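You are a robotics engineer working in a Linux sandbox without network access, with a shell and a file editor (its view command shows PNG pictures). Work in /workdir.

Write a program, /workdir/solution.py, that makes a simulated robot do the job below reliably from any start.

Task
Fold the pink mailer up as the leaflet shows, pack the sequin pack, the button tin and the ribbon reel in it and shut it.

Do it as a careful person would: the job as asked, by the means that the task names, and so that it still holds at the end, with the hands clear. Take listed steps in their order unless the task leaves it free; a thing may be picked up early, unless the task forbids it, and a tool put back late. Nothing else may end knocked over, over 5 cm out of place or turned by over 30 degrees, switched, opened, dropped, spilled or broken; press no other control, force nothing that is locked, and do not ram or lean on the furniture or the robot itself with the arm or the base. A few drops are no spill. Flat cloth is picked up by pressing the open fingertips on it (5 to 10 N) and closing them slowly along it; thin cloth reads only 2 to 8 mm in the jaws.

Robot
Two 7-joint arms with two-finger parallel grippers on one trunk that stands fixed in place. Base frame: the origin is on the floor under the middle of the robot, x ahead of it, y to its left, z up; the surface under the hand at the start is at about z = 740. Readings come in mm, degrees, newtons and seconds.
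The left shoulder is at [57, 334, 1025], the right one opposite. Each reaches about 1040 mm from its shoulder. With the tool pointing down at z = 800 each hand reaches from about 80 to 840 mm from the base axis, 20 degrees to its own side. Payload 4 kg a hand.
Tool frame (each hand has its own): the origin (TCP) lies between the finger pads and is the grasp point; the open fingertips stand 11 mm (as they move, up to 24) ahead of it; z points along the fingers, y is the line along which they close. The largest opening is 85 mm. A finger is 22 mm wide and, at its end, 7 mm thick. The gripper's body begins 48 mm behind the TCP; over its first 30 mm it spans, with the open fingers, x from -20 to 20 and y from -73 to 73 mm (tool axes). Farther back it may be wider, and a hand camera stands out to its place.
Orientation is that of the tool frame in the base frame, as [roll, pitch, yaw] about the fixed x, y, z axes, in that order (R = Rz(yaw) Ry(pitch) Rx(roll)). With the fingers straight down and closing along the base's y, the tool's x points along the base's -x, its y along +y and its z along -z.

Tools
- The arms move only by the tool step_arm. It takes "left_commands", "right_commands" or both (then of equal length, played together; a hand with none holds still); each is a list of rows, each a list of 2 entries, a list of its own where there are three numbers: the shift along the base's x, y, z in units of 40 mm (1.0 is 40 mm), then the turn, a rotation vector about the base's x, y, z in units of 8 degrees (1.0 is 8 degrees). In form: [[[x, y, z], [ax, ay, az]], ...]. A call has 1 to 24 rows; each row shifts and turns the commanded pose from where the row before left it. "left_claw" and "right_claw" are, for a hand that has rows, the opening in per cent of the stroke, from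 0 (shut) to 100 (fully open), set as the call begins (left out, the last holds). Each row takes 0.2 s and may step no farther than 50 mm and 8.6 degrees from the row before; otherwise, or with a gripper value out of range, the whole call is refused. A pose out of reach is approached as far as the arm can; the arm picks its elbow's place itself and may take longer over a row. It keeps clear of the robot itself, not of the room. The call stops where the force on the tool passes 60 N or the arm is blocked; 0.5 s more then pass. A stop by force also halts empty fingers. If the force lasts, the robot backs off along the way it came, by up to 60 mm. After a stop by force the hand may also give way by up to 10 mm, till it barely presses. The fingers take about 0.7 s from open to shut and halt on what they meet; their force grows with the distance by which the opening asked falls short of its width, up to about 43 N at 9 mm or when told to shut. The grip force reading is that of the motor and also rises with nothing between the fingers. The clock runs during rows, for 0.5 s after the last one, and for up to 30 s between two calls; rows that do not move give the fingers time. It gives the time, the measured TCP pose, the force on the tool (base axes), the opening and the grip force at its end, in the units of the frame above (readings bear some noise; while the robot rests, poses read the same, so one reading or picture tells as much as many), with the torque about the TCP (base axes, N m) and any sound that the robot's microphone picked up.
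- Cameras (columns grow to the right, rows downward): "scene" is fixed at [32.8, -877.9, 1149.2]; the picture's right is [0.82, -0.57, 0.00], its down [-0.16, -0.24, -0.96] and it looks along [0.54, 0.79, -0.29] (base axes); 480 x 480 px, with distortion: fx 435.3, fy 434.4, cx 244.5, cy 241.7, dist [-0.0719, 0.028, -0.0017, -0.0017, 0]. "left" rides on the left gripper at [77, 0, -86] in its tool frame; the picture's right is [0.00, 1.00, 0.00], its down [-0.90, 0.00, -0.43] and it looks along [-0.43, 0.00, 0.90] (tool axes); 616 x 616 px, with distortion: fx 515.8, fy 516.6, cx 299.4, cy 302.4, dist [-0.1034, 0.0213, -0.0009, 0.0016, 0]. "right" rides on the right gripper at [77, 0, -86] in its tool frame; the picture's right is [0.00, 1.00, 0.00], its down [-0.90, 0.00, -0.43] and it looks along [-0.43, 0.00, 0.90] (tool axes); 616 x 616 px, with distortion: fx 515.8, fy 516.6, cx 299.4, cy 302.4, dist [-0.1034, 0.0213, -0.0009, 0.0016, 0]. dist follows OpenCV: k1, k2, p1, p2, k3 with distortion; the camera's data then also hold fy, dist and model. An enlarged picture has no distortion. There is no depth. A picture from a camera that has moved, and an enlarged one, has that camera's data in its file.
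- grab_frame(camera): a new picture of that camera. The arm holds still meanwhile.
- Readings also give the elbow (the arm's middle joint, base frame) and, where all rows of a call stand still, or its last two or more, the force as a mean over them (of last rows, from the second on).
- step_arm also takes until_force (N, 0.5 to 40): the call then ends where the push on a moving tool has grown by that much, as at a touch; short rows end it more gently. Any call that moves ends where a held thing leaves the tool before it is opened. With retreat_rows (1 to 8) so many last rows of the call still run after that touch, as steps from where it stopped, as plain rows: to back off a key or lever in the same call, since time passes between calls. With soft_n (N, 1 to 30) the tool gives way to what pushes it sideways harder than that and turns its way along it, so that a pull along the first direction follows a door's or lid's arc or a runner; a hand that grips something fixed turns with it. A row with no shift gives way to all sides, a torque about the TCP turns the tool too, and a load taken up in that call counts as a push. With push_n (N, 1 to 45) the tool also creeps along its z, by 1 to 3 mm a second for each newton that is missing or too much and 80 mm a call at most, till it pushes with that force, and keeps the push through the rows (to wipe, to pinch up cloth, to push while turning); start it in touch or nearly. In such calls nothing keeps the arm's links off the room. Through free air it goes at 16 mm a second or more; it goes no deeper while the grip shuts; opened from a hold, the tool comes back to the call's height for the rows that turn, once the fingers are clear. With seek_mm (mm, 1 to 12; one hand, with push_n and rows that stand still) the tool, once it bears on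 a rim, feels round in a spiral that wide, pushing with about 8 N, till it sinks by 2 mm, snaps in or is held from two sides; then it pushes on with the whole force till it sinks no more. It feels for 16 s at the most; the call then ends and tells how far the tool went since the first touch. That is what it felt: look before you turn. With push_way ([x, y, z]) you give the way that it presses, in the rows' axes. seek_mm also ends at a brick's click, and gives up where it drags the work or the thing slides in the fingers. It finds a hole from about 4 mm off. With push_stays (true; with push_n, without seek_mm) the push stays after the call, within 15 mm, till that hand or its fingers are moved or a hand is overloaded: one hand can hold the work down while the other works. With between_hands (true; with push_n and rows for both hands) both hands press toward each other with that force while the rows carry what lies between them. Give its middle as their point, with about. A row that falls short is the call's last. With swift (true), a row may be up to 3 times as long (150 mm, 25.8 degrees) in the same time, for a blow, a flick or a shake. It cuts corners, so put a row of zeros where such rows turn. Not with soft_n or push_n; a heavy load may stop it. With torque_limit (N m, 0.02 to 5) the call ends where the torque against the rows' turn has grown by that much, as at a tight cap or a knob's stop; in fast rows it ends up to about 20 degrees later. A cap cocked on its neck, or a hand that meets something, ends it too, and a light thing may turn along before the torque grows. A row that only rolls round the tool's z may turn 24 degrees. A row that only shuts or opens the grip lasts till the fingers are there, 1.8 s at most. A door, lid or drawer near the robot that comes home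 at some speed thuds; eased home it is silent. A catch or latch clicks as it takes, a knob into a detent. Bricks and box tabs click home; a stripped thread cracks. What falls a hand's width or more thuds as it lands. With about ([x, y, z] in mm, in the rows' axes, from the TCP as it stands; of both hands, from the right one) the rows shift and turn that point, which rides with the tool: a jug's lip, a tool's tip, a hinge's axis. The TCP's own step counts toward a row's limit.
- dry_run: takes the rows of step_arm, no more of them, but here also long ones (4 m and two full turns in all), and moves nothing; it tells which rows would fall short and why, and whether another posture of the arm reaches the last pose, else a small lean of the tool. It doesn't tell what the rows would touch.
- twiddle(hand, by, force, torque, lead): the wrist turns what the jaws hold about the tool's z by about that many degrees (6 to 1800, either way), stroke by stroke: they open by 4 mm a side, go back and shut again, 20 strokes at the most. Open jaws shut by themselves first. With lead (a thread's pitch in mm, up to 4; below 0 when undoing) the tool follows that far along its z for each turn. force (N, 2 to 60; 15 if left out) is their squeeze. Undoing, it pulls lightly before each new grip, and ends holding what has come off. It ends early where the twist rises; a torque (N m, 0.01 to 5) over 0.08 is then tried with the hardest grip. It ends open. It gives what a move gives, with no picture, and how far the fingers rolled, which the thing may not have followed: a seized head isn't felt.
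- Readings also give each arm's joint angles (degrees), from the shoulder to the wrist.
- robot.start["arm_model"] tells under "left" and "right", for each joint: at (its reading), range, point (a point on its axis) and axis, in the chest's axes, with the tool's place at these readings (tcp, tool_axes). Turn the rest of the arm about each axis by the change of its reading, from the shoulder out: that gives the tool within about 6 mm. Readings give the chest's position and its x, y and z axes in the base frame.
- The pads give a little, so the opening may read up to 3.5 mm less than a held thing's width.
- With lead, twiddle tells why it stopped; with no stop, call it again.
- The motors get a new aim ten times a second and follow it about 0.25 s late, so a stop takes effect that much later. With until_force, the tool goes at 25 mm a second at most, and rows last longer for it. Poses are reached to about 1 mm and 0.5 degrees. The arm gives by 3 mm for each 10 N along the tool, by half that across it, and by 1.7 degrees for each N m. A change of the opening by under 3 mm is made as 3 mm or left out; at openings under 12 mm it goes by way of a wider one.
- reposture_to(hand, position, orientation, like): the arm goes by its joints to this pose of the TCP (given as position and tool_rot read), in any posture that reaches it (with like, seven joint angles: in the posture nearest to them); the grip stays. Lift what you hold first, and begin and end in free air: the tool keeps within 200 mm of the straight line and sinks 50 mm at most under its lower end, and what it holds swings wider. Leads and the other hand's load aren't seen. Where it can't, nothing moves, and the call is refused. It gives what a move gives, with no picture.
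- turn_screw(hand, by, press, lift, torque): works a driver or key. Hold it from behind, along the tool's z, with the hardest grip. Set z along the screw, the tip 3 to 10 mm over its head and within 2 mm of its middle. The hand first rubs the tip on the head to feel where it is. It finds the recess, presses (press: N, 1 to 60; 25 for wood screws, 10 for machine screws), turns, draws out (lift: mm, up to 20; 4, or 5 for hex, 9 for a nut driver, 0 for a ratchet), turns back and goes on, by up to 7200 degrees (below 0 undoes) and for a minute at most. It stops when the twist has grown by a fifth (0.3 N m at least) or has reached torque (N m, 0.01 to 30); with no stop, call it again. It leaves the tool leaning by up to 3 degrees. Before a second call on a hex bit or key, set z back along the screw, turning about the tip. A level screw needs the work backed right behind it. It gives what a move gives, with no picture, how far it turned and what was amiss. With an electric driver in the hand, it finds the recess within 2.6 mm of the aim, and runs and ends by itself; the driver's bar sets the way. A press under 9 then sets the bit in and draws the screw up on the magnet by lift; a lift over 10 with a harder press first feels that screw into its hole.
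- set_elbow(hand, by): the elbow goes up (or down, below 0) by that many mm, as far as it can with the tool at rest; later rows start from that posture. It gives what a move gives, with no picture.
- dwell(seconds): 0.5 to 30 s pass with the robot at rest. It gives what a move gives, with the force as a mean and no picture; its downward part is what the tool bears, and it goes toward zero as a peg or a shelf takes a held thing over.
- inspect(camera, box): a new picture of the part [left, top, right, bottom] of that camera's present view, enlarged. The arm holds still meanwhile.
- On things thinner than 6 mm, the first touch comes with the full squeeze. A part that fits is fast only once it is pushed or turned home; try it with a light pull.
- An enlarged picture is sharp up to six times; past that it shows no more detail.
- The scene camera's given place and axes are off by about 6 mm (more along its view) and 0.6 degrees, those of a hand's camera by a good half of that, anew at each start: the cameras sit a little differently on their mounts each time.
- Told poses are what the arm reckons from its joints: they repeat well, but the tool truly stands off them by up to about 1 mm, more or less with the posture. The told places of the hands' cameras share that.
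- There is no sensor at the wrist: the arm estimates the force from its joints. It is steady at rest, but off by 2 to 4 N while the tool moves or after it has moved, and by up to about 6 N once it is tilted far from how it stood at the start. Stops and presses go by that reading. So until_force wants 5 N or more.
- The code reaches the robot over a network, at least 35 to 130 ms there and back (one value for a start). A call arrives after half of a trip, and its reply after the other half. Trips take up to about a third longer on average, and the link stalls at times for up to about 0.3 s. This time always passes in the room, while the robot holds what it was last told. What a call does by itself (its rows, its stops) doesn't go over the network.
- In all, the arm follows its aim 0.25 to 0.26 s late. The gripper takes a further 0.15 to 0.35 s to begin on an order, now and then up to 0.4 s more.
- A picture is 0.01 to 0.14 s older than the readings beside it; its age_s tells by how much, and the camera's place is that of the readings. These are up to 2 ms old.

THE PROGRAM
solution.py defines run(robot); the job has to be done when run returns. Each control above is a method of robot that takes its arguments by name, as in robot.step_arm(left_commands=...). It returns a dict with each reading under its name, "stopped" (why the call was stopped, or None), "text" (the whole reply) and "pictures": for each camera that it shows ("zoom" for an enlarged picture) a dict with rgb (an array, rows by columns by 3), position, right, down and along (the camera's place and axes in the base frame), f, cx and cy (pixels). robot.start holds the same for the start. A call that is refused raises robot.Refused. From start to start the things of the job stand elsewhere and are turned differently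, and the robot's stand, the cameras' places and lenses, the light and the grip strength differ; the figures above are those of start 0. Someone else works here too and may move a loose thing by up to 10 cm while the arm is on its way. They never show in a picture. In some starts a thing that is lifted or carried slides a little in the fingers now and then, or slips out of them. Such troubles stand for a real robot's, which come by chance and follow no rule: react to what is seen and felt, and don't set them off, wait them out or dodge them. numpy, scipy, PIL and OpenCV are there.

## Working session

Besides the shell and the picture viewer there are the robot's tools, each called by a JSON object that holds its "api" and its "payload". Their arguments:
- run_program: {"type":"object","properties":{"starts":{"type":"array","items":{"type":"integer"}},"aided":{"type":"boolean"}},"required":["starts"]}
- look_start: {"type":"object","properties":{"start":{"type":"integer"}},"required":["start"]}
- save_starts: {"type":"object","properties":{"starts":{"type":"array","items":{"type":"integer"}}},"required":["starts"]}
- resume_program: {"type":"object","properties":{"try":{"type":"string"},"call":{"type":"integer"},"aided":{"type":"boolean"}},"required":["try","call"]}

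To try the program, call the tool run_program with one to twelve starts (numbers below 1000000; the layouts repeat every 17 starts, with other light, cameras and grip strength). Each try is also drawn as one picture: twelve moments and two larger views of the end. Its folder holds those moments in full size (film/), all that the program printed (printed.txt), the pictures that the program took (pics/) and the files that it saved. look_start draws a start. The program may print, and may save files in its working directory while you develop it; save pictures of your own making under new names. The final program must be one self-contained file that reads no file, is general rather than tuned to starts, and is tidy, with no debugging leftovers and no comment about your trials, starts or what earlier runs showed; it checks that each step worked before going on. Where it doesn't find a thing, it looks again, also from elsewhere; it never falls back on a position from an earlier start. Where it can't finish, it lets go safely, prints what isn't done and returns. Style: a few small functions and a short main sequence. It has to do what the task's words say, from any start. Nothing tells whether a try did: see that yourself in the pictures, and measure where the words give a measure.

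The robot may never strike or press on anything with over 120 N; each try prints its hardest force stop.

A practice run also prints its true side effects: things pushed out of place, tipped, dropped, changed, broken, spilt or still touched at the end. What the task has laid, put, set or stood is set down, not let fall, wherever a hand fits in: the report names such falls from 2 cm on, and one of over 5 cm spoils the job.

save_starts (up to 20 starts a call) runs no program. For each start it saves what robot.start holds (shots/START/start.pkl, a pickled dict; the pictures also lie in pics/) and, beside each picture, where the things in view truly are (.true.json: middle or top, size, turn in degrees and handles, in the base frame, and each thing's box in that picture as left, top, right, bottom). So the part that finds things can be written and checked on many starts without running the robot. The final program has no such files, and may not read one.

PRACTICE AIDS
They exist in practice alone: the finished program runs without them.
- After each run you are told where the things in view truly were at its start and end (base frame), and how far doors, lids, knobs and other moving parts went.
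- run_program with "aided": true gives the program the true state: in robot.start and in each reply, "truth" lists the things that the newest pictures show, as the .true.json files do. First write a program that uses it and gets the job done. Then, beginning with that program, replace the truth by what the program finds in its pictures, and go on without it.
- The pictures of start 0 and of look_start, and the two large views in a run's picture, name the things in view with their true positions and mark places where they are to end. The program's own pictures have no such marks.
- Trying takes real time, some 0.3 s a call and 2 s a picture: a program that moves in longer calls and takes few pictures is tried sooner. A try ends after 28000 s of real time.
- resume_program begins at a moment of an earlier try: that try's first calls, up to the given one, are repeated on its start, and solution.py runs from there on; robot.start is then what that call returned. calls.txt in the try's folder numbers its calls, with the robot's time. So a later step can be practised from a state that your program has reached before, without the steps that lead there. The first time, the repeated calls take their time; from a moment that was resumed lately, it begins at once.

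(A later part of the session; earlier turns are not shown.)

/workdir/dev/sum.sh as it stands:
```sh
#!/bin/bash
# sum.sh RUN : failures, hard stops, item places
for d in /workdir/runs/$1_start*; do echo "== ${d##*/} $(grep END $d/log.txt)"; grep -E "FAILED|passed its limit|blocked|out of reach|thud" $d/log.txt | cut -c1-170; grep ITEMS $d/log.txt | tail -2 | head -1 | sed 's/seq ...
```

{"api": "run_program", "payload": {"starts": [29,36,37,40,42,43,49,44], "aided": true}}

```text
start 29: the program ran to its end; ended at 779 s after 418 calls; force stops 0; side effects: none; picture: runs/033_start29/film.png
truly, at the start (base frame, mm): pink mailer middle [488.0, 87.0, 741.0], turned 165.0 degrees; sequin pack middle [324.0, 274.0, 748.0], turned 64.0 degrees; pink mailer inside top [487.0, 83.0, 743.0], turned 165.0 degrees; button tin middle [273.0, -185.0, 748.0], turned 52.0 degrees; ribbon reel middle [433.0, -253.0, 748.0], turned -156.0 degrees; pink mailer front wall middle [512.0, 174.0, 741.0], turned to 0.0 degrees (shut 90.0, open 0.0); pink mailer right front ear middle [395.0, 205.0, 741.0], turned to -0.0 degrees (shut 90.0, open 0.0); pink mailer right outer wall middle [363.0, 121.0, 741.0], turned to -0.0 degrees (shut 90.0, open 0.0); pink mailer left front ear middle [629.0, 141.0, 741.0], turned to -0.0 degrees (shut 90.0, open 0.0); pink mailer tuck flap middle [419.0, -168.0, 741.0], turned to -0.0 degrees (shut 90.0, open 0.0); pink mailer lid middle [441.0, -86.0, 741.0], turned to -0.0 degrees (shut 90.0, open 0.0); pink mailer right wall top middle [329.0, 130.0, 741.0], turned to 0.0 degrees (shut 90.0, open 0.0); pink mailer right inner wall middle [296.0, 139.0, 741.0], turned to 0.0 degrees (shut 90.0, open 0.0); pink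 mailer left lid wing middle [548.0, -116.0, 741.0], turned to 0.0 degrees (shut 90.0, open 0.0); pink mailer right lid wing middle [335.0, -58.0, 741.0], turned to 0.0 degrees (shut 90.0, open 0.0); pink mailer back wall middle [465.0, 0.0, 741.0], turned to -0.0 degrees (shut 90.0, open 0.0)
truly, at the end (base frame, mm): pink mailer right wall top middle [472.0, 21.0, 804.0], turned to 92.3 degrees (shut 90.0, open 0.0); pink mailer left wall top middle [476.0, 211.0, 804.0], turned to 94.0 degrees (shut 90.0, open 0.0); pink mailer right outer wall middle [472.0, 18.0, 773.0], turned to 89.6 degrees (shut 90.0, open 0.0); pink mailer right lid wing middle [473.0, 29.0, 779.0], turned to 89.0 degrees (shut 90.0, open 0.0); pink mailer left outer wall middle [476.0, 215.0, 773.0], turned to 89.6 degrees (shut 90.0, open 0.0); pink mailer left lid wing middle [477.0, 204.0, 779.0], turned to 88.0 degrees (shut 90.0, open 0.0); pink mailer right inner wall middle [472.0, 25.0, 773.0], turned to 87.0 degrees (shut 90.0, open 0.0); pink mailer left front ear middle [443.0, 212.0, 772.0], turned to 89.5 degrees (shut 90.0, open 0.0); pink mailer left inner wall middle [476.0, 208.0, 773.0], turned to 86.2 degrees (shut 90.0, open 0.0); pink mailer lid middle [474.0, 116.0, 802.0], turned to 91.3 degrees (shut 90.0, open 0.0); pink mailer front wall middle [415.0, 118.0, 773.0], turned to 89.3 degrees (shut 90.0, open 0.0); pink mailer tuck flap middle [418.0, 117.0, 772.0], turned to 88.3 degrees (shut 90.0, open 0.0); pink mailer back wall middle [532.0, 115.0, 773.0], turned to 91.0 degrees (shut 90.0, open 0.0); leaflet middle [702.0, -424.0, 873.0], turned -91.0 degrees
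truly, parts that move: pink mailer front wall turns from 90 (shut) to 0 (open) degrees: 0 at the start, -0.1 to 144.6 on the way, 89.3 at the end; pink mailer right front ear turns from 90 (shut) to 0 (open) degrees: -0 at the start, -22.7 to 142.7 on the way, 89.5 at the end; pink mailer right outer wall turns from 90 (shut) to 0 (open) degrees: -0 at the start, -0.2 to 90.4 on the way, 89.6 at the end; pink mailer left front ear turns from 90 (shut) to 0 (open) degrees: -0 at the start, -22.7 to 141.7 on the way, 89.5 at the end; pink mailer tuck flap turns from 90 (shut) to 0 (open) degrees: -0 at the start, -0.5 to 107.6 on the way, 88.3 at the end; pink mailer lid turns from 90 (shut) to 0 (open) degrees: -0 at the start, -2.7 to 91.3 on the way, 91.3 at the end; pink mailer right wall top turns from 90 (shut) to 0 (open) degrees: 0 at the start, -0.4 to 95 on the way, 92.3 at the end; pink mailer right inner wall turns from 90 (shut) to 0 (open) degrees: 0 at the start, 0 to 109.6 on the way, 87 at the end
The mailer is folded, packed and shut.

start 36: the program ran to its end; ended at 712 s after 388 calls; force stops 0; side effects: none; picture: runs/033_start36/film.png
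truly, at the start (base frame, mm): pink mailer middle [493.0, 139.0, 741.0], turned -61.0 degrees; sequin pack middle [626.0, 483.0, 748.0], turned -155.0 degrees; pink mailer inside top [496.0, 140.0, 743.0], turned -61.0 degrees; button tin middle [617.0, -294.0, 748.0], turned 105.0 degrees; ribbon reel middle [567.0, -201.0, 748.0], turned 65.0 degrees; pink mailer left back ear middle [512.0, 288.0, 741.0], turned to 0.0 degrees (shut 90.0, open 0.0); pink mailer left outer wall middle [430.0, 252.0, 741.0], turned to -0.0 degrees (shut 90.0, open 0.0); pink mailer left wall top middle [413.0, 283.0, 741.0], turned to 0.0 degrees (shut 90.0, open 0.0); pink mailer back wall middle [572.0, 182.0, 741.0], turned to -0.0 degrees (shut 90.0, open 0.0); pink mailer left inner wall middle [397.0, 313.0, 741.0], turned to 0.0 degrees (shut 90.0, open 0.0); pink mailer left lid wing middle [597.0, 322.0, 741.0], turned to 0.0 degrees (shut 90.0, open 0.0); pink mailer left front ear middle [356.0, 202.0, 741.0], turned to -0.0 degrees (shut 90.0, open 0.0); pink mailer right front ear middle [473.0, -11.0, 741.0], turned to -0.0 degrees (shut 90.0, open 0.0); pink mailer front wall middle [413.0, 95.0, 741.0], turned to 0.0 degrees (shut 90.0, open 0.0); pink mailer lid middle [650.0, 225.0, 741.0], turned to -0.0 degrees (shut 90.0, open 0.0); pink mailer right inner wall middle [588.0, -36.0, 741.0], turned to 0.0 degrees (shut 90.0, open 0.0)
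truly, at the end (base frame, mm): pink mailer right wall top middle [482.0, 75.0, 804.0], turned to 90.5 degrees (shut 90.0, open 0.0); pink mailer left wall top middle [474.0, 266.0, 804.0], turned to 94.1 degrees (shut 90.0, open 0.0); pink mailer right outer wall middle [483.0, 72.0, 773.0], turned to 89.6 degrees (shut 90.0, open 0.0); pink mailer right lid wing middle [483.0, 83.0, 779.0], turned to 89.0 degrees (shut 90.0, open 0.0); pink mailer left outer wall middle [474.0, 269.0, 773.0], turned to 89.6 degrees (shut 90.0, open 0.0); pink mailer right inner wall middle [482.0, 79.0, 773.0], turned to 88.9 degrees (shut 90.0, open 0.0); pink mailer left lid wing middle [475.0, 258.0, 779.0], turned to 88.0 degrees (shut 90.0, open 0.0); pink mailer left inner wall middle [474.0, 262.0, 773.0], turned to 86.2 degrees (shut 90.0, open 0.0); pink mailer left front ear middle [441.0, 264.0, 772.0], turned to 89.5 degrees (shut 90.0, open 0.0); pink mailer lid middle [479.0, 170.0, 802.0], turned to 91.2 degrees (shut 90.0, open 0.0); pink mailer front wall middle [419.0, 168.0, 773.0], turned to 89.3 degrees (shut 90.0, open 0.0); pink mailer tuck flap middle [422.0, 168.0, 772.0], turned to 88.3 degrees (shut 90.0, open 0.0); pink mailer back wall middle [537.0, 173.0, 773.0], turned to 91.0 degrees (shut 90.0, open 0.0)
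truly, parts that move: pink mailer left back ear turns from 90 (shut) to 0 (open) degrees: 0 at the start, -13.8 to 139.7 on the way, 89.5 at the end; pink mailer left outer wall turns from 90 (shut) to 0 (open) degrees: -0 at the start, -0 to 90.5 on the way, 89.6 at the end; pink mailer left wall top turns from 90 (shut) to 0 (open) degrees: 0 at the start, -0.4 to 99.3 on the way, 94.1 at the end; pink mailer back wall turns from 90 (shut) to 0 (open) degrees: -0 at the start, -0 to 91.7 on the way, 91 at the end; pink mailer left inner wall turns from 90 (shut) to 0 (open) degrees: 0 at the start, 0 to 109.6 on the way, 86.2 at the end; pink mailer left lid wing turns from 90 (shut) to 0 (open) degrees: 0 at the start, -11.6 to 140.4 on the way, 88 at the end; pink mailer left front ear turns from 90 (shut) to 0 (open) degrees: -0 at the start, -24.6 to 140.6 on the way, 89.5 at the end; pink mailer right front ear turns from 90 (shut) to 0 (open) degrees: -0 at the start, -24.6 to 142.2 on the way, 89.5 at the end
The mailer is folded, packed and shut.

start 37: the program ran to its end; ended at 745 s after 435 calls; force stops 0; side effects: none; picture: runs/033_start37/film.png
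truly, at the start (base frame, mm): pink mailer middle [386.0, 39.0, 741.0], turned -50.0 degrees; sequin pack middle [411.0, 376.0, 748.0], turned -15.0 degrees; pink mailer inside top [389.0, 41.0, 743.0], turned -50.0 degrees; button tin middle [488.0, -383.0, 748.0], turned -92.0 degrees; ribbon reel middle [326.0, -193.0, 748.0], turned 113.0 degrees; pink mailer lid middle [523.0, 155.0, 741.0], turned to -0.0 degrees (shut 90.0, open 0.0); pink mailer back wall middle [455.0, 97.0, 741.0], turned to -0.0 degrees (shut 90.0, open 0.0); pink mailer tuck flap middle [588.0, 210.0, 741.0], turned to -0.0 degrees (shut 90.0, open 0.0); pink mailer right lid wing middle [595.0, 71.0, 741.0], turned to 0.0 degrees (shut 90.0, open 0.0); pink mailer left lid wing middle [452.0, 239.0, 741.0], turned to 0.0 degrees (shut 90.0, open 0.0); pink mailer right back ear middle [533.0, 4.0, 741.0], turned to 0.0 degrees (shut 90.0, open 0.0); pink mailer left back ear middle [376.0, 189.0, 741.0], turned to 0.0 degrees (shut 90.0, open 0.0); leaflet middle [715.0, -311.0, 873.0], turned -92.0 degrees; pink mailer right inner wall middle [515.0, -113.0, 741.0], turned to 0.0 degrees (shut 90.0, open 0.0); pink mailer right outer wall middle [470.0, -60.0, 741.0], turned to -0.0 degrees (shut 90.0, open 0.0); pink mailer left outer wall middle [302.0, 138.0, 741.0], turned to -0.0 degrees (shut 90.0, open 0.0)
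truly, at the end (base frame, mm): pink mailer right wall top middle [478.0, 23.0, 804.0], turned to 92.3 degrees (shut 90.0, open 0.0); pink mailer left wall top middle [467.0, 213.0, 804.0], turned to 94.0 degrees (shut 90.0, open 0.0); pink mailer right outer wall middle [478.0, 19.0, 773.0], turned to 89.6 degrees (shut 90.0, open 0.0); pink mailer right lid wing middle [478.0, 31.0, 779.0], turned to 89.0 degrees (shut 90.0, open 0.0); pink mailer left outer wall middle [467.0, 216.0, 773.0], turned to 89.6 degrees (shut 90.0, open 0.0); pink mailer left lid wing middle [468.0, 205.0, 779.0], turned to 88.1 degrees (shut 90.0, open 0.0); pink mailer right inner wall middle [477.0, 27.0, 773.0], turned to 87.1 degrees (shut 90.0, open 0.0); pink mailer left inner wall middle [468.0, 210.0, 773.0], turned to 86.2 degrees (shut 90.0, open 0.0); pink mailer left front ear middle [434.0, 211.0, 772.0], turned to 89.5 degrees (shut 90.0, open 0.0); pink mailer lid middle [473.0, 118.0, 802.0], turned to 91.2 degrees (shut 90.0, open 0.0); pink mailer front wall middle [413.0, 115.0, 773.0], turned to 89.2 degrees (shut 90.0, open 0.0); pink mailer tuck flap middle [416.0, 115.0, 772.0], turned to 88.4 degrees (shut 90.0, open 0.0); pink mailer back wall middle [531.0, 121.0, 773.0], turned to 91.1 degrees (shut 90.0, open 0.0); leaflet middle [715.0, -311.0, 873.0], turned -92.0 degrees
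truly, parts that move: pink mailer lid turns from 90 (shut) to 0 (open) degrees: -0 at the start, -2.6 to 91.2 on the way, 91.2 at the end; pink mailer back wall turns from 90 (shut) to 0 (open) degrees: -0 at the start, -0 to 91.1 on the way, 91.1 at the end; pink mailer tuck flap turns from 90 (shut) to 0 (open) degrees: -0 at the start, -0.6 to 109.8 on the way, 88.4 at the end; pink mailer right lid wing turns from 90 (shut) to 0 (open) degrees: 0 at the start, 0 to 149.5 on the way, 89 at the end; pink mailer left lid wing turns from 90 (shut) to 0 (open) degrees: 0 at the start, -11.6 to 140.3 on the way, 88.1 at the end; pink mailer right back ear turns from 90 (shut) to 0 (open) degrees: 0 at the start, -17.4 to 136.9 on the way, 89.5 at the end; pink mailer left back ear turns from 90 (shut) to 0 (open) degrees: 0 at the start, -17.4 to 139.9 on the way, 89.5 at the end; pink mailer right inner wall turns from 90 (shut) to 0 (open) degrees: 0 at the start, 0 to 105.4 on the way, 87.1 at the end
The mailer is folded, packed and shut.

start 40: the program ran to its end; ended at 692 s after 389 calls; force stops 0; side effects: none; picture: runs/033_start40/film.png
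truly, at the start (base frame, mm): pink mailer middle [458.0, 122.0, 741.0], turned -114.0 degrees; sequin pack middle [465.0, 469.0, 748.0], turned 137.0 degrees; pink mailer inside top [461.0, 120.0, 743.0], turned -114.0 degrees; button tin middle [476.0, -306.0, 748.0], turned -144.0 degrees; ribbon reel middle [294.0, -208.0, 748.0], turned 9.0 degrees; leaflet middle [682.0, -322.0, 873.0], turned -91.0 degrees; pink mailer right lid wing middle [579.0, -51.0, 741.0], turned to 0.0 degrees (shut 90.0, open 0.0); pink mailer right back ear middle [491.0, -25.0, 741.0], turned to 0.0 degrees (shut 90.0, open 0.0); pink mailer right inner wall middle [378.0, -60.0, 741.0], turned to 0.0 degrees (shut 90.0, open 0.0); pink mailer left outer wall middle [510.0, 241.0, 741.0], turned to -0.0 degrees (shut 90.0, open 0.0); pink mailer right wall top middle [392.0, -29.0, 741.0], turned to 0.0 degrees (shut 90.0, open 0.0); pink mailer left wall top middle [524.0, 273.0, 741.0], turned to 0.0 degrees (shut 90.0, open 0.0); pink mailer left front ear middle [425.0, 269.0, 741.0], turned to -0.0 degrees (shut 90.0, open 0.0); pink mailer left inner wall middle [538.0, 305.0, 741.0], turned to 0.0 degrees (shut 90.0, open 0.0); pink mailer right outer wall middle [406.0, 3.0, 741.0], turned to -0.0 degrees (shut 90.0, open 0.0); pink mailer left back ear middle [588.0, 197.0, 741.0], turned to 0.0 degrees (shut 90.0, open 0.0)
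truly, at the end (base frame, mm): pink mailer right wall top middle [475.0, 27.0, 804.0], turned to 90.7 degrees (shut 90.0, open 0.0); pink mailer left wall top middle [472.0, 217.0, 804.0], turned to 94.2 degrees (shut 90.0, open 0.0); pink mailer right outer wall middle [475.0, 23.0, 773.0], turned to 89.6 degrees (shut 90.0, open 0.0); pink mailer right lid wing middle [475.0, 34.0, 779.0], turned to 89.0 degrees (shut 90.0, open 0.0); pink mailer left outer wall middle [472.0, 220.0, 773.0], turned to 89.6 degrees (shut 90.0, open 0.0); pink mailer left lid wing middle [472.0, 210.0, 779.0], turned to 88.0 degrees (shut 90.0, open 0.0); pink mailer right inner wall middle [475.0, 30.0, 773.0], turned to 88.7 degrees (shut 90.0, open 0.0); pink mailer left inner wall middle [472.0, 214.0, 773.0], turned to 86.1 degrees (shut 90.0, open 0.0); pink mailer left front ear middle [439.0, 216.0, 772.0], turned to 89.5 degrees (shut 90.0, open 0.0); pink mailer lid middle [474.0, 122.0, 802.0], turned to 91.1 degrees (shut 90.0, open 0.0); pink mailer front wall middle [414.0, 121.0, 773.0], turned to 89.2 degrees (shut 90.0, open 0.0); pink mailer tuck flap middle [417.0, 121.0, 772.0], turned to 88.5 degrees (shut 90.0, open 0.0); pink mailer back wall middle [532.0, 123.0, 773.0], turned to 91.1 degrees (shut 90.0, open 0.0); leaflet middle [682.0, -322.0, 873.0], turned -91.0 degrees
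truly, parts that move: pink mailer right lid wing turns from 90 (shut) to 0 (open) degrees: 0 at the start, 0 to 153.5 on the way, 89 at the end; pink mailer right back ear turns from 90 (shut) to 0 (open) degrees: 0 at the start, -13.2 to 136.7 on the way, 89.5 at the end; pink mailer right inner wall turns from 90 (shut) to 0 (open) degrees: 0 at the start, 0 to 107.1 on the way, 88.7 at the end; pink mailer left outer wall turns from 90 (shut) to 0 (open) degrees: -0 at the start, -0 to 90.5 on the way, 89.6 at the end; pink mailer right wall top turns from 90 (shut) to 0 (open) degrees: 0 at the start, -0.4 to 97.8 on the way, 90.7 at the end; pink mailer left wall top turns from 90 (shut) to 0 (open) degrees: 0 at the start, -0.3 to 98.8 on the way, 94.2 at the end; pink mailer left front ear turns from 90 (shut) to 0 (open) degrees: -0 at the start, -22.4 to 142.5 on the way, 89.5 at the end; pink mailer left inner wall turns from 90 (shut) to 0 (open) degrees: 0 at the start, 0 to 107.4 on the way, 86.1 at the end
The mailer is folded, packed and shut.

start 42: the program ran to its end; ended at 766 s after 446 calls; force stops 0; side effects: none; picture: runs/033_start42/film.png
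truly, at the start (base frame, mm): pink mailer middle [564.0, 41.0, 741.0], turned 11.0 degrees; sequin pack middle [321.0, 197.0, 748.0], turned 119.0 degrees; pink mailer inside top [563.0, 45.0, 743.0], turned 11.0 degrees; button tin middle [415.0, -100.0, 748.0], turned -73.0 degrees; ribbon reel middle [446.0, -438.0, 748.0], turned -155.0 degrees; pink mailer back wall middle [547.0, 130.0, 741.0], turned to -0.0 degrees (shut 90.0, open 0.0); pink mailer lid middle [530.0, 218.0, 741.0], turned to -0.0 degrees (shut 90.0, open 0.0); pink mailer left back ear middle [428.0, 106.0, 741.0], turned to 0.0 degrees (shut 90.0, open 0.0); pink mailer left lid wing middle [421.0, 197.0, 741.0], turned to 0.0 degrees (shut 90.0, open 0.0); pink mailer right back ear middle [666.0, 152.0, 741.0], turned to 0.0 degrees (shut 90.0, open 0.0); pink mailer left outer wall middle [436.0, 17.0, 741.0], turned to -0.0 degrees (shut 90.0, open 0.0); pink mailer right lid wing middle [638.0, 239.0, 741.0], turned to 0.0 degrees (shut 90.0, open 0.0); pink mailer tuck flap middle [514.0, 301.0, 741.0], turned to -0.0 degrees (shut 90.0, open 0.0); pink mailer left wall top middle [402.0, 10.0, 741.0], turned to 0.0 degrees (shut 90.0, open 0.0); pink mailer right outer wall middle [691.0, 66.0, 741.0], turned to -0.0 degrees (shut 90.0, open 0.0); pink mailer front wall middle [581.0, -47.0, 741.0], turned to 0.0 degrees (shut 90.0, open 0.0)
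truly, at the end (base frame, mm): pink mailer right wall top middle [485.0, 20.0, 805.0], turned to 89.5 degrees (shut 90.0, open 0.0); pink mailer left wall top middle [475.0, 210.0, 804.0], turned to 94.0 degrees (shut 90.0, open 0.0); pink mailer right outer wall middle [486.0, 17.0, 773.0], turned to 89.6 degrees (shut 90.0, open 0.0); pink mailer left outer wall middle [475.0, 213.0, 773.0], turned to 89.6 degrees (shut 90.0, open 0.0); pink mailer right lid wing middle [486.0, 28.0, 779.0], turned to 89.1 degrees (shut 90.0, open 0.0); pink mailer left lid wing middle [476.0, 203.0, 779.0], turned to 88.1 degrees (shut 90.0, open 0.0); pink mailer right inner wall middle [485.0, 24.0, 774.0], turned to 89.9 degrees (shut 90.0, open 0.0); pink mailer left inner wall middle [475.0, 207.0, 773.0], turned to 86.3 degrees (shut 90.0, open 0.0); pink mailer left front ear middle [442.0, 208.0, 772.0], turned to 89.5 degrees (shut 90.0, open 0.0); pink mailer lid middle [480.0, 115.0, 802.0], turned to 91.2 degrees (shut 90.0, open 0.0); pink mailer front wall middle [421.0, 112.0, 773.0], turned to 89.3 degrees (shut 90.0, open 0.0); pink mailer tuck flap middle [424.0, 112.0, 772.0], turned to 88.4 degrees (shut 90.0, open 0.0); pink mailer back wall middle [538.0, 118.0, 773.0], turned to 91.1 degrees (shut 90.0, open 0.0); leaflet middle [725.0, -395.0, 873.0], turned -92.0 degrees
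truly, parts that move: pink mailer back wall turns from 90 (shut) to 0 (open) degrees: -0 at the start, -0 to 92.3 on the way, 91.1 at the end; pink mailer lid turns from 90 (shut) to 0 (open) degrees: -0 at the start, -2.6 to 91.2 on the way, 91.2 at the end; pink mailer left back ear turns from 90 (shut) to 0 (open) degrees: 0 at the start, -14.9 to 139.2 on the way, 89.5 at the end; pink mailer left lid wing turns from 90 (shut) to 0 (open) degrees: 0 at the start, -11.5 to 144.3 on the way, 88.1 at the end; pink mailer right back ear turns from 90 (shut) to 0 (open) degrees: 0 at the start, -14.9 to 140.1 on the way, 89.5 at the end; pink mailer left outer wall turns from 90 (shut) to 0 (open) degrees: -0 at the start, -0 to 90.4 on the way, 89.6 at the end; pink mailer right lid wing turns from 90 (shut) to 0 (open) degrees: 0 at the start, 0 to 150.7 on the way, 89.1 at the end; pink mailer tuck flap turns from 90 (shut) to 0 (open) degrees: -0 at the start, -0 to 112.7 on the way, 88.4 at the end
The mailer is folded, packed and shut.

start 43: the program ran to its end; ended at 722 s after 410 calls; force stops 0; side effects: none; picture: runs/033_start43/film.png
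truly, at the start (base frame, mm): pink mailer middle [518.0, 134.0, 742.0], turned -113.0 degrees; sequin pack middle [587.0, 413.0, 748.0], turned 8.0 degrees; pink mailer inside top [522.0, 133.0, 743.0], turned -113.0 degrees; button tin middle [462.0, -209.0, 748.0], turned -126.0 degrees; ribbon reel middle [566.0, -234.0, 748.0], turned 110.0 degrees; pink mailer left front ear middle [483.0, 280.0, 742.0], turned to 0.0 degrees (shut 90.0, open 0.0); pink mailer left outer wall middle [569.0, 254.0, 742.0], turned to 0.0 degrees (shut 90.0, open 0.0); pink mailer right inner wall middle [441.0, -49.0, 742.0], turned to 0.0 degrees (shut 90.0, open 0.0); pink mailer left wall top middle [582.0, 286.0, 742.0], turned to 0.0 degrees (shut 90.0, open 0.0); pink mailer front wall middle [435.0, 169.0, 742.0], turned to 0.0 degrees (shut 90.0, open 0.0); pink mailer left inner wall middle [595.0, 318.0, 742.0], turned to 0.0 degrees (shut 90.0, open 0.0); pink mailer right wall top middle [454.0, -18.0, 742.0], turned to 0.0 degrees (shut 90.0, open 0.0); pink mailer right back ear middle [554.0, -12.0, 742.0], turned to -0.0 degrees (shut 90.0, open 0.0); pink mailer right lid wing middle [642.0, -37.0, 742.0], turned to -0.0 degrees (shut 90.0, open 0.0); pink mailer right outer wall middle [468.0, 14.0, 742.0], turned to -0.0 degrees (shut 90.0, open 0.0); pink mailer left back ear middle [647.0, 211.0, 742.0], turned to 0.0 degrees (shut 90.0, open 0.0)
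truly, at the end (base frame, mm): pink mailer right wall top middle [532.0, 1.0, 804.0], turned to 90.9 degrees (shut 90.0, open 0.0); pink mailer left wall top middle [528.0, 191.0, 804.0], turned to 93.8 degrees (shut 90.0, open 0.0); pink mailer right outer wall middle [532.0, -3.0, 773.0], turned to 89.6 degrees (shut 90.0, open 0.0); pink mailer right lid wing middle [533.0, 8.0, 779.0], turned to 89.0 degrees (shut 90.0, open 0.0); pink mailer left outer wall middle [528.0, 194.0, 773.0], turned to 89.6 degrees (shut 90.0, open 0.0); pink mailer left lid wing middle [529.0, 183.0, 779.0], turned to 88.2 degrees (shut 90.0, open 0.0); pink mailer right inner wall middle [532.0, 4.0, 773.0], turned to 88.4 degrees (shut 90.0, open 0.0); pink mailer left inner wall middle [528.0, 188.0, 773.0], turned to 86.3 degrees (shut 90.0, open 0.0); pink mailer lid middle [530.0, 96.0, 802.0], turned to 91.1 degrees (shut 90.0, open 0.0); pink mailer front wall middle [471.0, 94.0, 773.0], turned to 89.2 degrees (shut 90.0, open 0.0); pink mailer tuck flap middle [474.0, 94.0, 772.0], turned to 88.4 degrees (shut 90.0, open 0.0); pink mailer back wall middle [588.0, 97.0, 773.0], turned to 91.1 degrees (shut 90.0, open 0.0); leaflet middle [834.0, -245.0, 873.0], turned -76.0 degrees
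truly, parts that move: pink mailer left front ear turns from 90 (shut) to 0 (open) degrees: 0 at the start, -23.7 to 140.2 on the way, 89.5 at the end; pink mailer left outer wall turns from 90 (shut) to 0 (open) degrees: 0 at the start, 0 to 90.5 on the way, 89.6 at the end; pink mailer right inner wall turns from 90 (shut) to 0 (open) degrees: 0 at the start, 0 to 108.9 on the way, 88.4 at the end; pink mailer left wall top turns from 90 (shut) to 0 (open) degrees: 0 at the start, -0.1 to 98.5 on the way, 93.8 at the end; pink mailer front wall turns from 90 (shut) to 0 (open) degrees: 0 at the start, 0 to 145 on the way, 89.2 at the end; pink mailer left inner wall turns from 90 (shut) to 0 (open) degrees: 0 at the start, 0 to 108.5 on the way, 86.3 at the end; pink mailer right wall top turns from 90 (shut) to 0 (open) degrees: 0 at the start, 0 to 98.2 on the way, 90.9 at the end; pink mailer right back ear turns from 90 (shut) to 0 (open) degrees: -0 at the start, -16 to 139.8 on the way, 89.5 at the end
The mailer is folded, packed and shut.

start 49: the program ran to its end; ended at 97 s after 78 calls; force stops 0; side effects: none; picture: runs/033_start49/film.png
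truly, at the start (base frame, mm): pink mailer middle [530.0, -3.0, 741.0], turned -94.0 degrees; sequin pack middle [460.0, 423.0, 748.0], turned 19.0 degrees; pink mailer inside top [534.0, -4.0, 743.0], turned -94.0 degrees; button tin middle [371.0, -319.0, 748.0], turned 6.0 degrees; ribbon reel middle [487.0, -329.0, 748.0], turned 5.0 degrees; pink mailer right inner wall middle [516.0, -202.0, 741.0], turned to 0.0 degrees (shut 90.0, open 0.0); pink mailer left inner wall middle [544.0, 195.0, 741.0], turned to 0.0 degrees (shut 90.0, open 0.0); pink mailer left wall top middle [542.0, 161.0, 741.0], turned to 0.0 degrees (shut 90.0, open 0.0); leaflet middle [761.0, -392.0, 873.0], turned -91.0 degrees; pink mailer left outer wall middle [539.0, 126.0, 741.0], turned to -0.0 degrees (shut 90.0, open 0.0); pink mailer right wall top middle [518.0, -168.0, 741.0], turned to 0.0 degrees (shut 90.0, open 0.0); pink mailer left front ear middle [450.0, 124.0, 741.0], turned to -0.0 degrees (shut 90.0, open 0.0); pink mailer right outer wall middle [521.0, -133.0, 741.0], turned to -0.0 degrees (shut 90.0, open 0.0); pink mailer right back ear middle [610.0, -131.0, 741.0], turned to 0.0 degrees (shut 90.0, open 0.0); pink mailer left back ear middle [627.0, 111.0, 741.0], turned to 0.0 degrees (shut 90.0, open 0.0); pink mailer right front ear middle [432.0, -118.0, 741.0], turned to -0.0 degrees (shut 90.0, open 0.0)
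truly, at the end (base frame, mm): pink mailer middle [530.0, -3.0, 741.0], turned -94.0 degrees; sequin pack middle [460.0, 423.0, 748.0], turned 19.0 degrees; pink mailer inside top [534.0, -4.0, 743.0], turned -94.0 degrees; button tin middle [371.0, -319.0, 748.0], turned 6.0 degrees; ribbon reel middle [487.0, -329.0, 748.0], turned 5.0 degrees; pink mailer right front ear middle [432.0, -118.0, 741.0], turned to -0.0 degrees (shut 90.0, open 0.0); pink mailer left front ear middle [450.0, 124.0, 741.0], turned to -0.0 degrees (shut 90.0, open 0.0); pink mailer right inner wall middle [516.0, -202.0, 741.0], turned to 0.0 degrees (shut 90.0, open 0.0); pink mailer right wall top middle [518.0, -168.0, 741.0], turned to 0.0 degrees (shut 90.0, open 0.0); pink mailer right outer wall middle [521.0, -133.0, 741.0], turned to -0.0 degrees (shut 90.0, open 0.0); pink mailer left inner wall middle [544.0, 195.0, 741.0], turned to 0.0 degrees (shut 90.0, open 0.0); pink mailer left wall top middle [542.0, 161.0, 741.0], turned to 0.0 degrees (shut 90.0, open 0.0); pink mailer left outer wall middle [539.0, 126.0, 741.0], turned to -0.0 degrees (shut 90.0, open 0.0); pink mailer front wall middle [440.0, 3.0, 741.0], turned to 0.0 degrees (shut 90.0, open 0.0); pink mailer right back ear middle [610.0, -131.0, 741.0], turned to 0.0 degrees (shut 90.0, open 0.0); pink mailer left back ear middle [627.0, 111.0, 741.0], turned to 0.0 degrees (shut 90.0, open 0.0)
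truly, parts that move: pink mailer right inner wall turns from 90 (shut) to 0 (open) degrees: 0 at the start, 0 to 0 on the way, 0 at the end; pink mailer left inner wall turns from 90 (shut) to 0 (open) degrees: 0 at the start, 0 to 0 on the way, 0 at the end; pink mailer left wall top turns from 90 (shut) to 0 (open) degrees: 0 at the start, 0 to 0 on the way, 0 at the end; pink mailer left outer wall turns from 90 (shut) to 0 (open) degrees: -0 at the start, -0 to -0 on the way, -0 at the end; pink mailer right wall top turns from 90 (shut) to 0 (open) degrees: 0 at the start, 0 to 0 on the way, 0 at the end; pink mailer left front ear turns from 90 (shut) to 0 (open) degrees: -0 at the start, -0 to -0 on the way, -0 at the end; pink mailer right outer wall turns from 90 (shut) to 0 (open) degrees: -0 at the start, -0 to -0 on the way, -0 at the end; pink mailer right back ear turns from 90 (shut) to 0 (open) degrees: 0 at the start, 0 to 0 on the way, 0 at the end
Stopped, because the flat mailer can't be made out. Not done: find the mailer and the three things, lay the blank ready and raise the front wall, raise the back wall, fold the left ears, fold the right ears, raise the right wall, lock the right wall, raise the left wall, lock the left wall, pack the sequin pack, pack the button tin, pack the ribbon reel, fold the tuck flap and the left wing, shut the lid.

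start 44: the program ran to its end; ended at 711 s after 401 calls; force stops 0; side effects: none; picture: runs/033_start44/film.png
truly, at the start (base frame, mm): pink mailer middle [447.0, -32.0, 741.0], turned -57.0 degrees; sequin pack middle [580.0, 270.0, 748.0], turned 122.0 degrees; pink mailer inside top [450.0, -29.0, 743.0], turned -57.0 degrees; button tin middle [343.0, -387.0, 748.0], turned -178.0 degrees; ribbon reel middle [325.0, -310.0, 748.0], turned 119.0 degrees; pink mailer right front ear middle [437.0, -182.0, 741.0], turned to -0.0 degrees (shut 90.0, open 0.0); pink mailer right inner wall middle [555.0, -199.0, 741.0], turned to 0.0 degrees (shut 90.0, open 0.0); pink mailer right wall top middle [536.0, -170.0, 741.0], turned to 0.0 degrees (shut 90.0, open 0.0); pink mailer right outer wall middle [517.0, -141.0, 741.0], turned to -0.0 degrees (shut 90.0, open 0.0); leaflet middle [704.0, -387.0, 873.0], turned -97.0 degrees; pink mailer left back ear middle [456.0, 119.0, 741.0], turned to 0.0 degrees (shut 90.0, open 0.0); pink mailer left outer wall middle [376.0, 78.0, 741.0], turned to -0.0 degrees (shut 90.0, open 0.0); pink mailer left wall top middle [357.0, 107.0, 741.0], turned to 0.0 degrees (shut 90.0, open 0.0); pink mailer left lid wing middle [538.0, 159.0, 741.0], turned to 0.0 degrees (shut 90.0, open 0.0); pink mailer left inner wall middle [338.0, 136.0, 741.0], turned to 0.0 degrees (shut 90.0, open 0.0); pink mailer front wall middle [371.0, -81.0, 741.0], turned to 0.0 degrees (shut 90.0, open 0.0)
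truly, at the end (base frame, mm): pink mailer right wall top middle [444.0, 14.0, 804.0], turned to 92.1 degrees (shut 90.0, open 0.0); pink mailer left wall top middle [466.0, 203.0, 804.0], turned to 94.3 degrees (shut 90.0, open 0.0); pink mailer right outer wall middle [443.0, 10.0, 773.0], turned to 89.6 degrees (shut 90.0, open 0.0); pink mailer right lid wing middle [445.0, 21.0, 779.0], turned to 89.0 degrees (shut 90.0, open 0.0); pink mailer right inner wall middle [444.0, 18.0, 773.0], turned to 87.2 degrees (shut 90.0, open 0.0); pink mailer left outer wall middle [467.0, 206.0, 773.0], turned to 89.6 degrees (shut 90.0, open 0.0); pink mailer left lid wing middle [466.0, 195.0, 779.0], turned to 88.5 degrees (shut 90.0, open 0.0); pink mailer right front ear middle [411.0, 18.0, 772.0], turned to 89.5 degrees (shut 90.0, open 0.0); pink mailer left inner wall middle [466.0, 199.0, 773.0], turned to 85.5 degrees (shut 90.0, open 0.0); pink mailer lid middle [455.0, 108.0, 802.0], turned to 91.0 degrees (shut 90.0, open 0.0); pink mailer back wall middle [513.0, 101.0, 773.0], turned to 91.2 degrees (shut 90.0, open 0.0); pink mailer front wall middle [396.0, 115.0, 773.0], turned to 89.2 degrees (shut 90.0, open 0.0); pink mailer tuck flap middle [399.0, 115.0, 772.0], turned to 88.6 degrees (shut 90.0, open 0.0); leaflet middle [704.0, -387.0, 873.0], turned -97.0 degrees
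truly, parts that move: pink mailer right front ear turns from 90 (shut) to 0 (open) degrees: -0 at the start, -24.1 to 140.2 on the way, 89.5 at the end; pink mailer right inner wall turns from 90 (shut) to 0 (open) degrees: 0 at the start, 0 to 111.3 on the way, 87.2 at the end; pink mailer right wall top turns from 90 (shut) to 0 (open) degrees: 0 at the start, -0.3 to 98.4 on the way, 92.1 at the end; pink mailer right outer wall turns from 90 (shut) to 0 (open) degrees: -0 at the start, -0.2 to 90.4 on the way, 89.6 at the end; pink mailer left back ear turns from 90 (shut) to 0 (open) degrees: 0 at the start, -14.9 to 139.6 on the way, 89.5 at the end; pink mailer left outer wall turns from 90 (shut) to 0 (open) degrees: -0 at the start, -0 to 90.5 on the way, 89.6 at the end; pink mailer left wall top turns from 90 (shut) to 0 (open) degrees: 0 at the start, -0.3 to 99.4 on the way, 94.3 at the end; pink mailer left lid wing turns from 90 (shut) to 0 (open) degrees: 0 at the start, -12 to 140.2 on the way, 88.5 at the end
The mailer is folded, packed and shut.
```

```bash
cd /workdir; dev/sum.sh 033; ls runs | tail -12; wc -l src/*
```

```text
== 033_start29 END 418 25 cpu s
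  ITEMS pack:-2,32/-1,34,11 y-91 t0 tin:-50,-20/-54,-19,11 y-173 t0 reel:24,-23/22,-21,11 y-149 t0
== 033_start36 END 388 23 cpu s
  ITEMS pack:-0,33/-1,34,11 y93 t0 tin:-52,-16/-56,-18,11 y105 t0 reel:22,-22/22,-22,11 y67 t0
== 033_start37 END 435 25 cpu s
FAILED pack button tin Failed("the button tin isn't in the tray")
  ITEMS pack:-4,33/-2,34,11 y-87 t0 tin:-52,-18/-56,-18,11 y-96 t0 reel:23,-21/23,-21,11 y156 t0
== 033_start40 END 389 23 cpu s
  ITEMS pack:2,32/-0,34,11 y91 t0 tin:-51,-17/-56,-18,11 y-148 t0 reel:21,-22/21,-21,11 y151 t0
== 033_start42 END 446 26 cpu s
FAILED pack button tin Failed("the button tin isn't in the tray")
  ITEMS pack:-2,35/-0,35,11 y94 t0 tin:-49,-16/-56,-18,11 y65 t0 reel:23,-21/23,-22,11 y-151 t0
== 033_start43 END 410 24 cpu s
  ITEMS pack:-3,32/-0,31,11 y-89 t0 tin:-51,-17/-56,-20,11 y-99 t0 reel:22,-22/22,-23,11 y117 t0
== 033_start44 END 401 24 cpu s
  ITEMS pack:2,32/-1,34,11 y93 t0 tin:-48,-17/-54,-18,11 y-60 t0 reel:24,-27/22,-27,11 y-169 t0
== 033_start49 END 78 19 cpu s
FAILED survey Failed("the flat mailer can't be made out")
FAILED survey Failed("the flat mailer can't be made out")
FAILED survey Failed("the flat mailer can't be made out")
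FAILED survey Failed("the flat mailer can't be made out")
FAILED survey Failed("the flat mailer can't be made out")
  ITEMS 
032_start29
032_start30
032_start31
032_start33
033_start29
033_start36
033_start37
033_start40
033_start42
033_start43
033_start44
033_start49
  128 src/00_geometry.py
   81 src/10_arms.py
  218 src/20_sight.py
  232 src/25_room.py
  273 src/30_fold.py
   72 src/40_pack.py
  110 src/50_shut.py
   49 src/90_main.py
 1163 total
```

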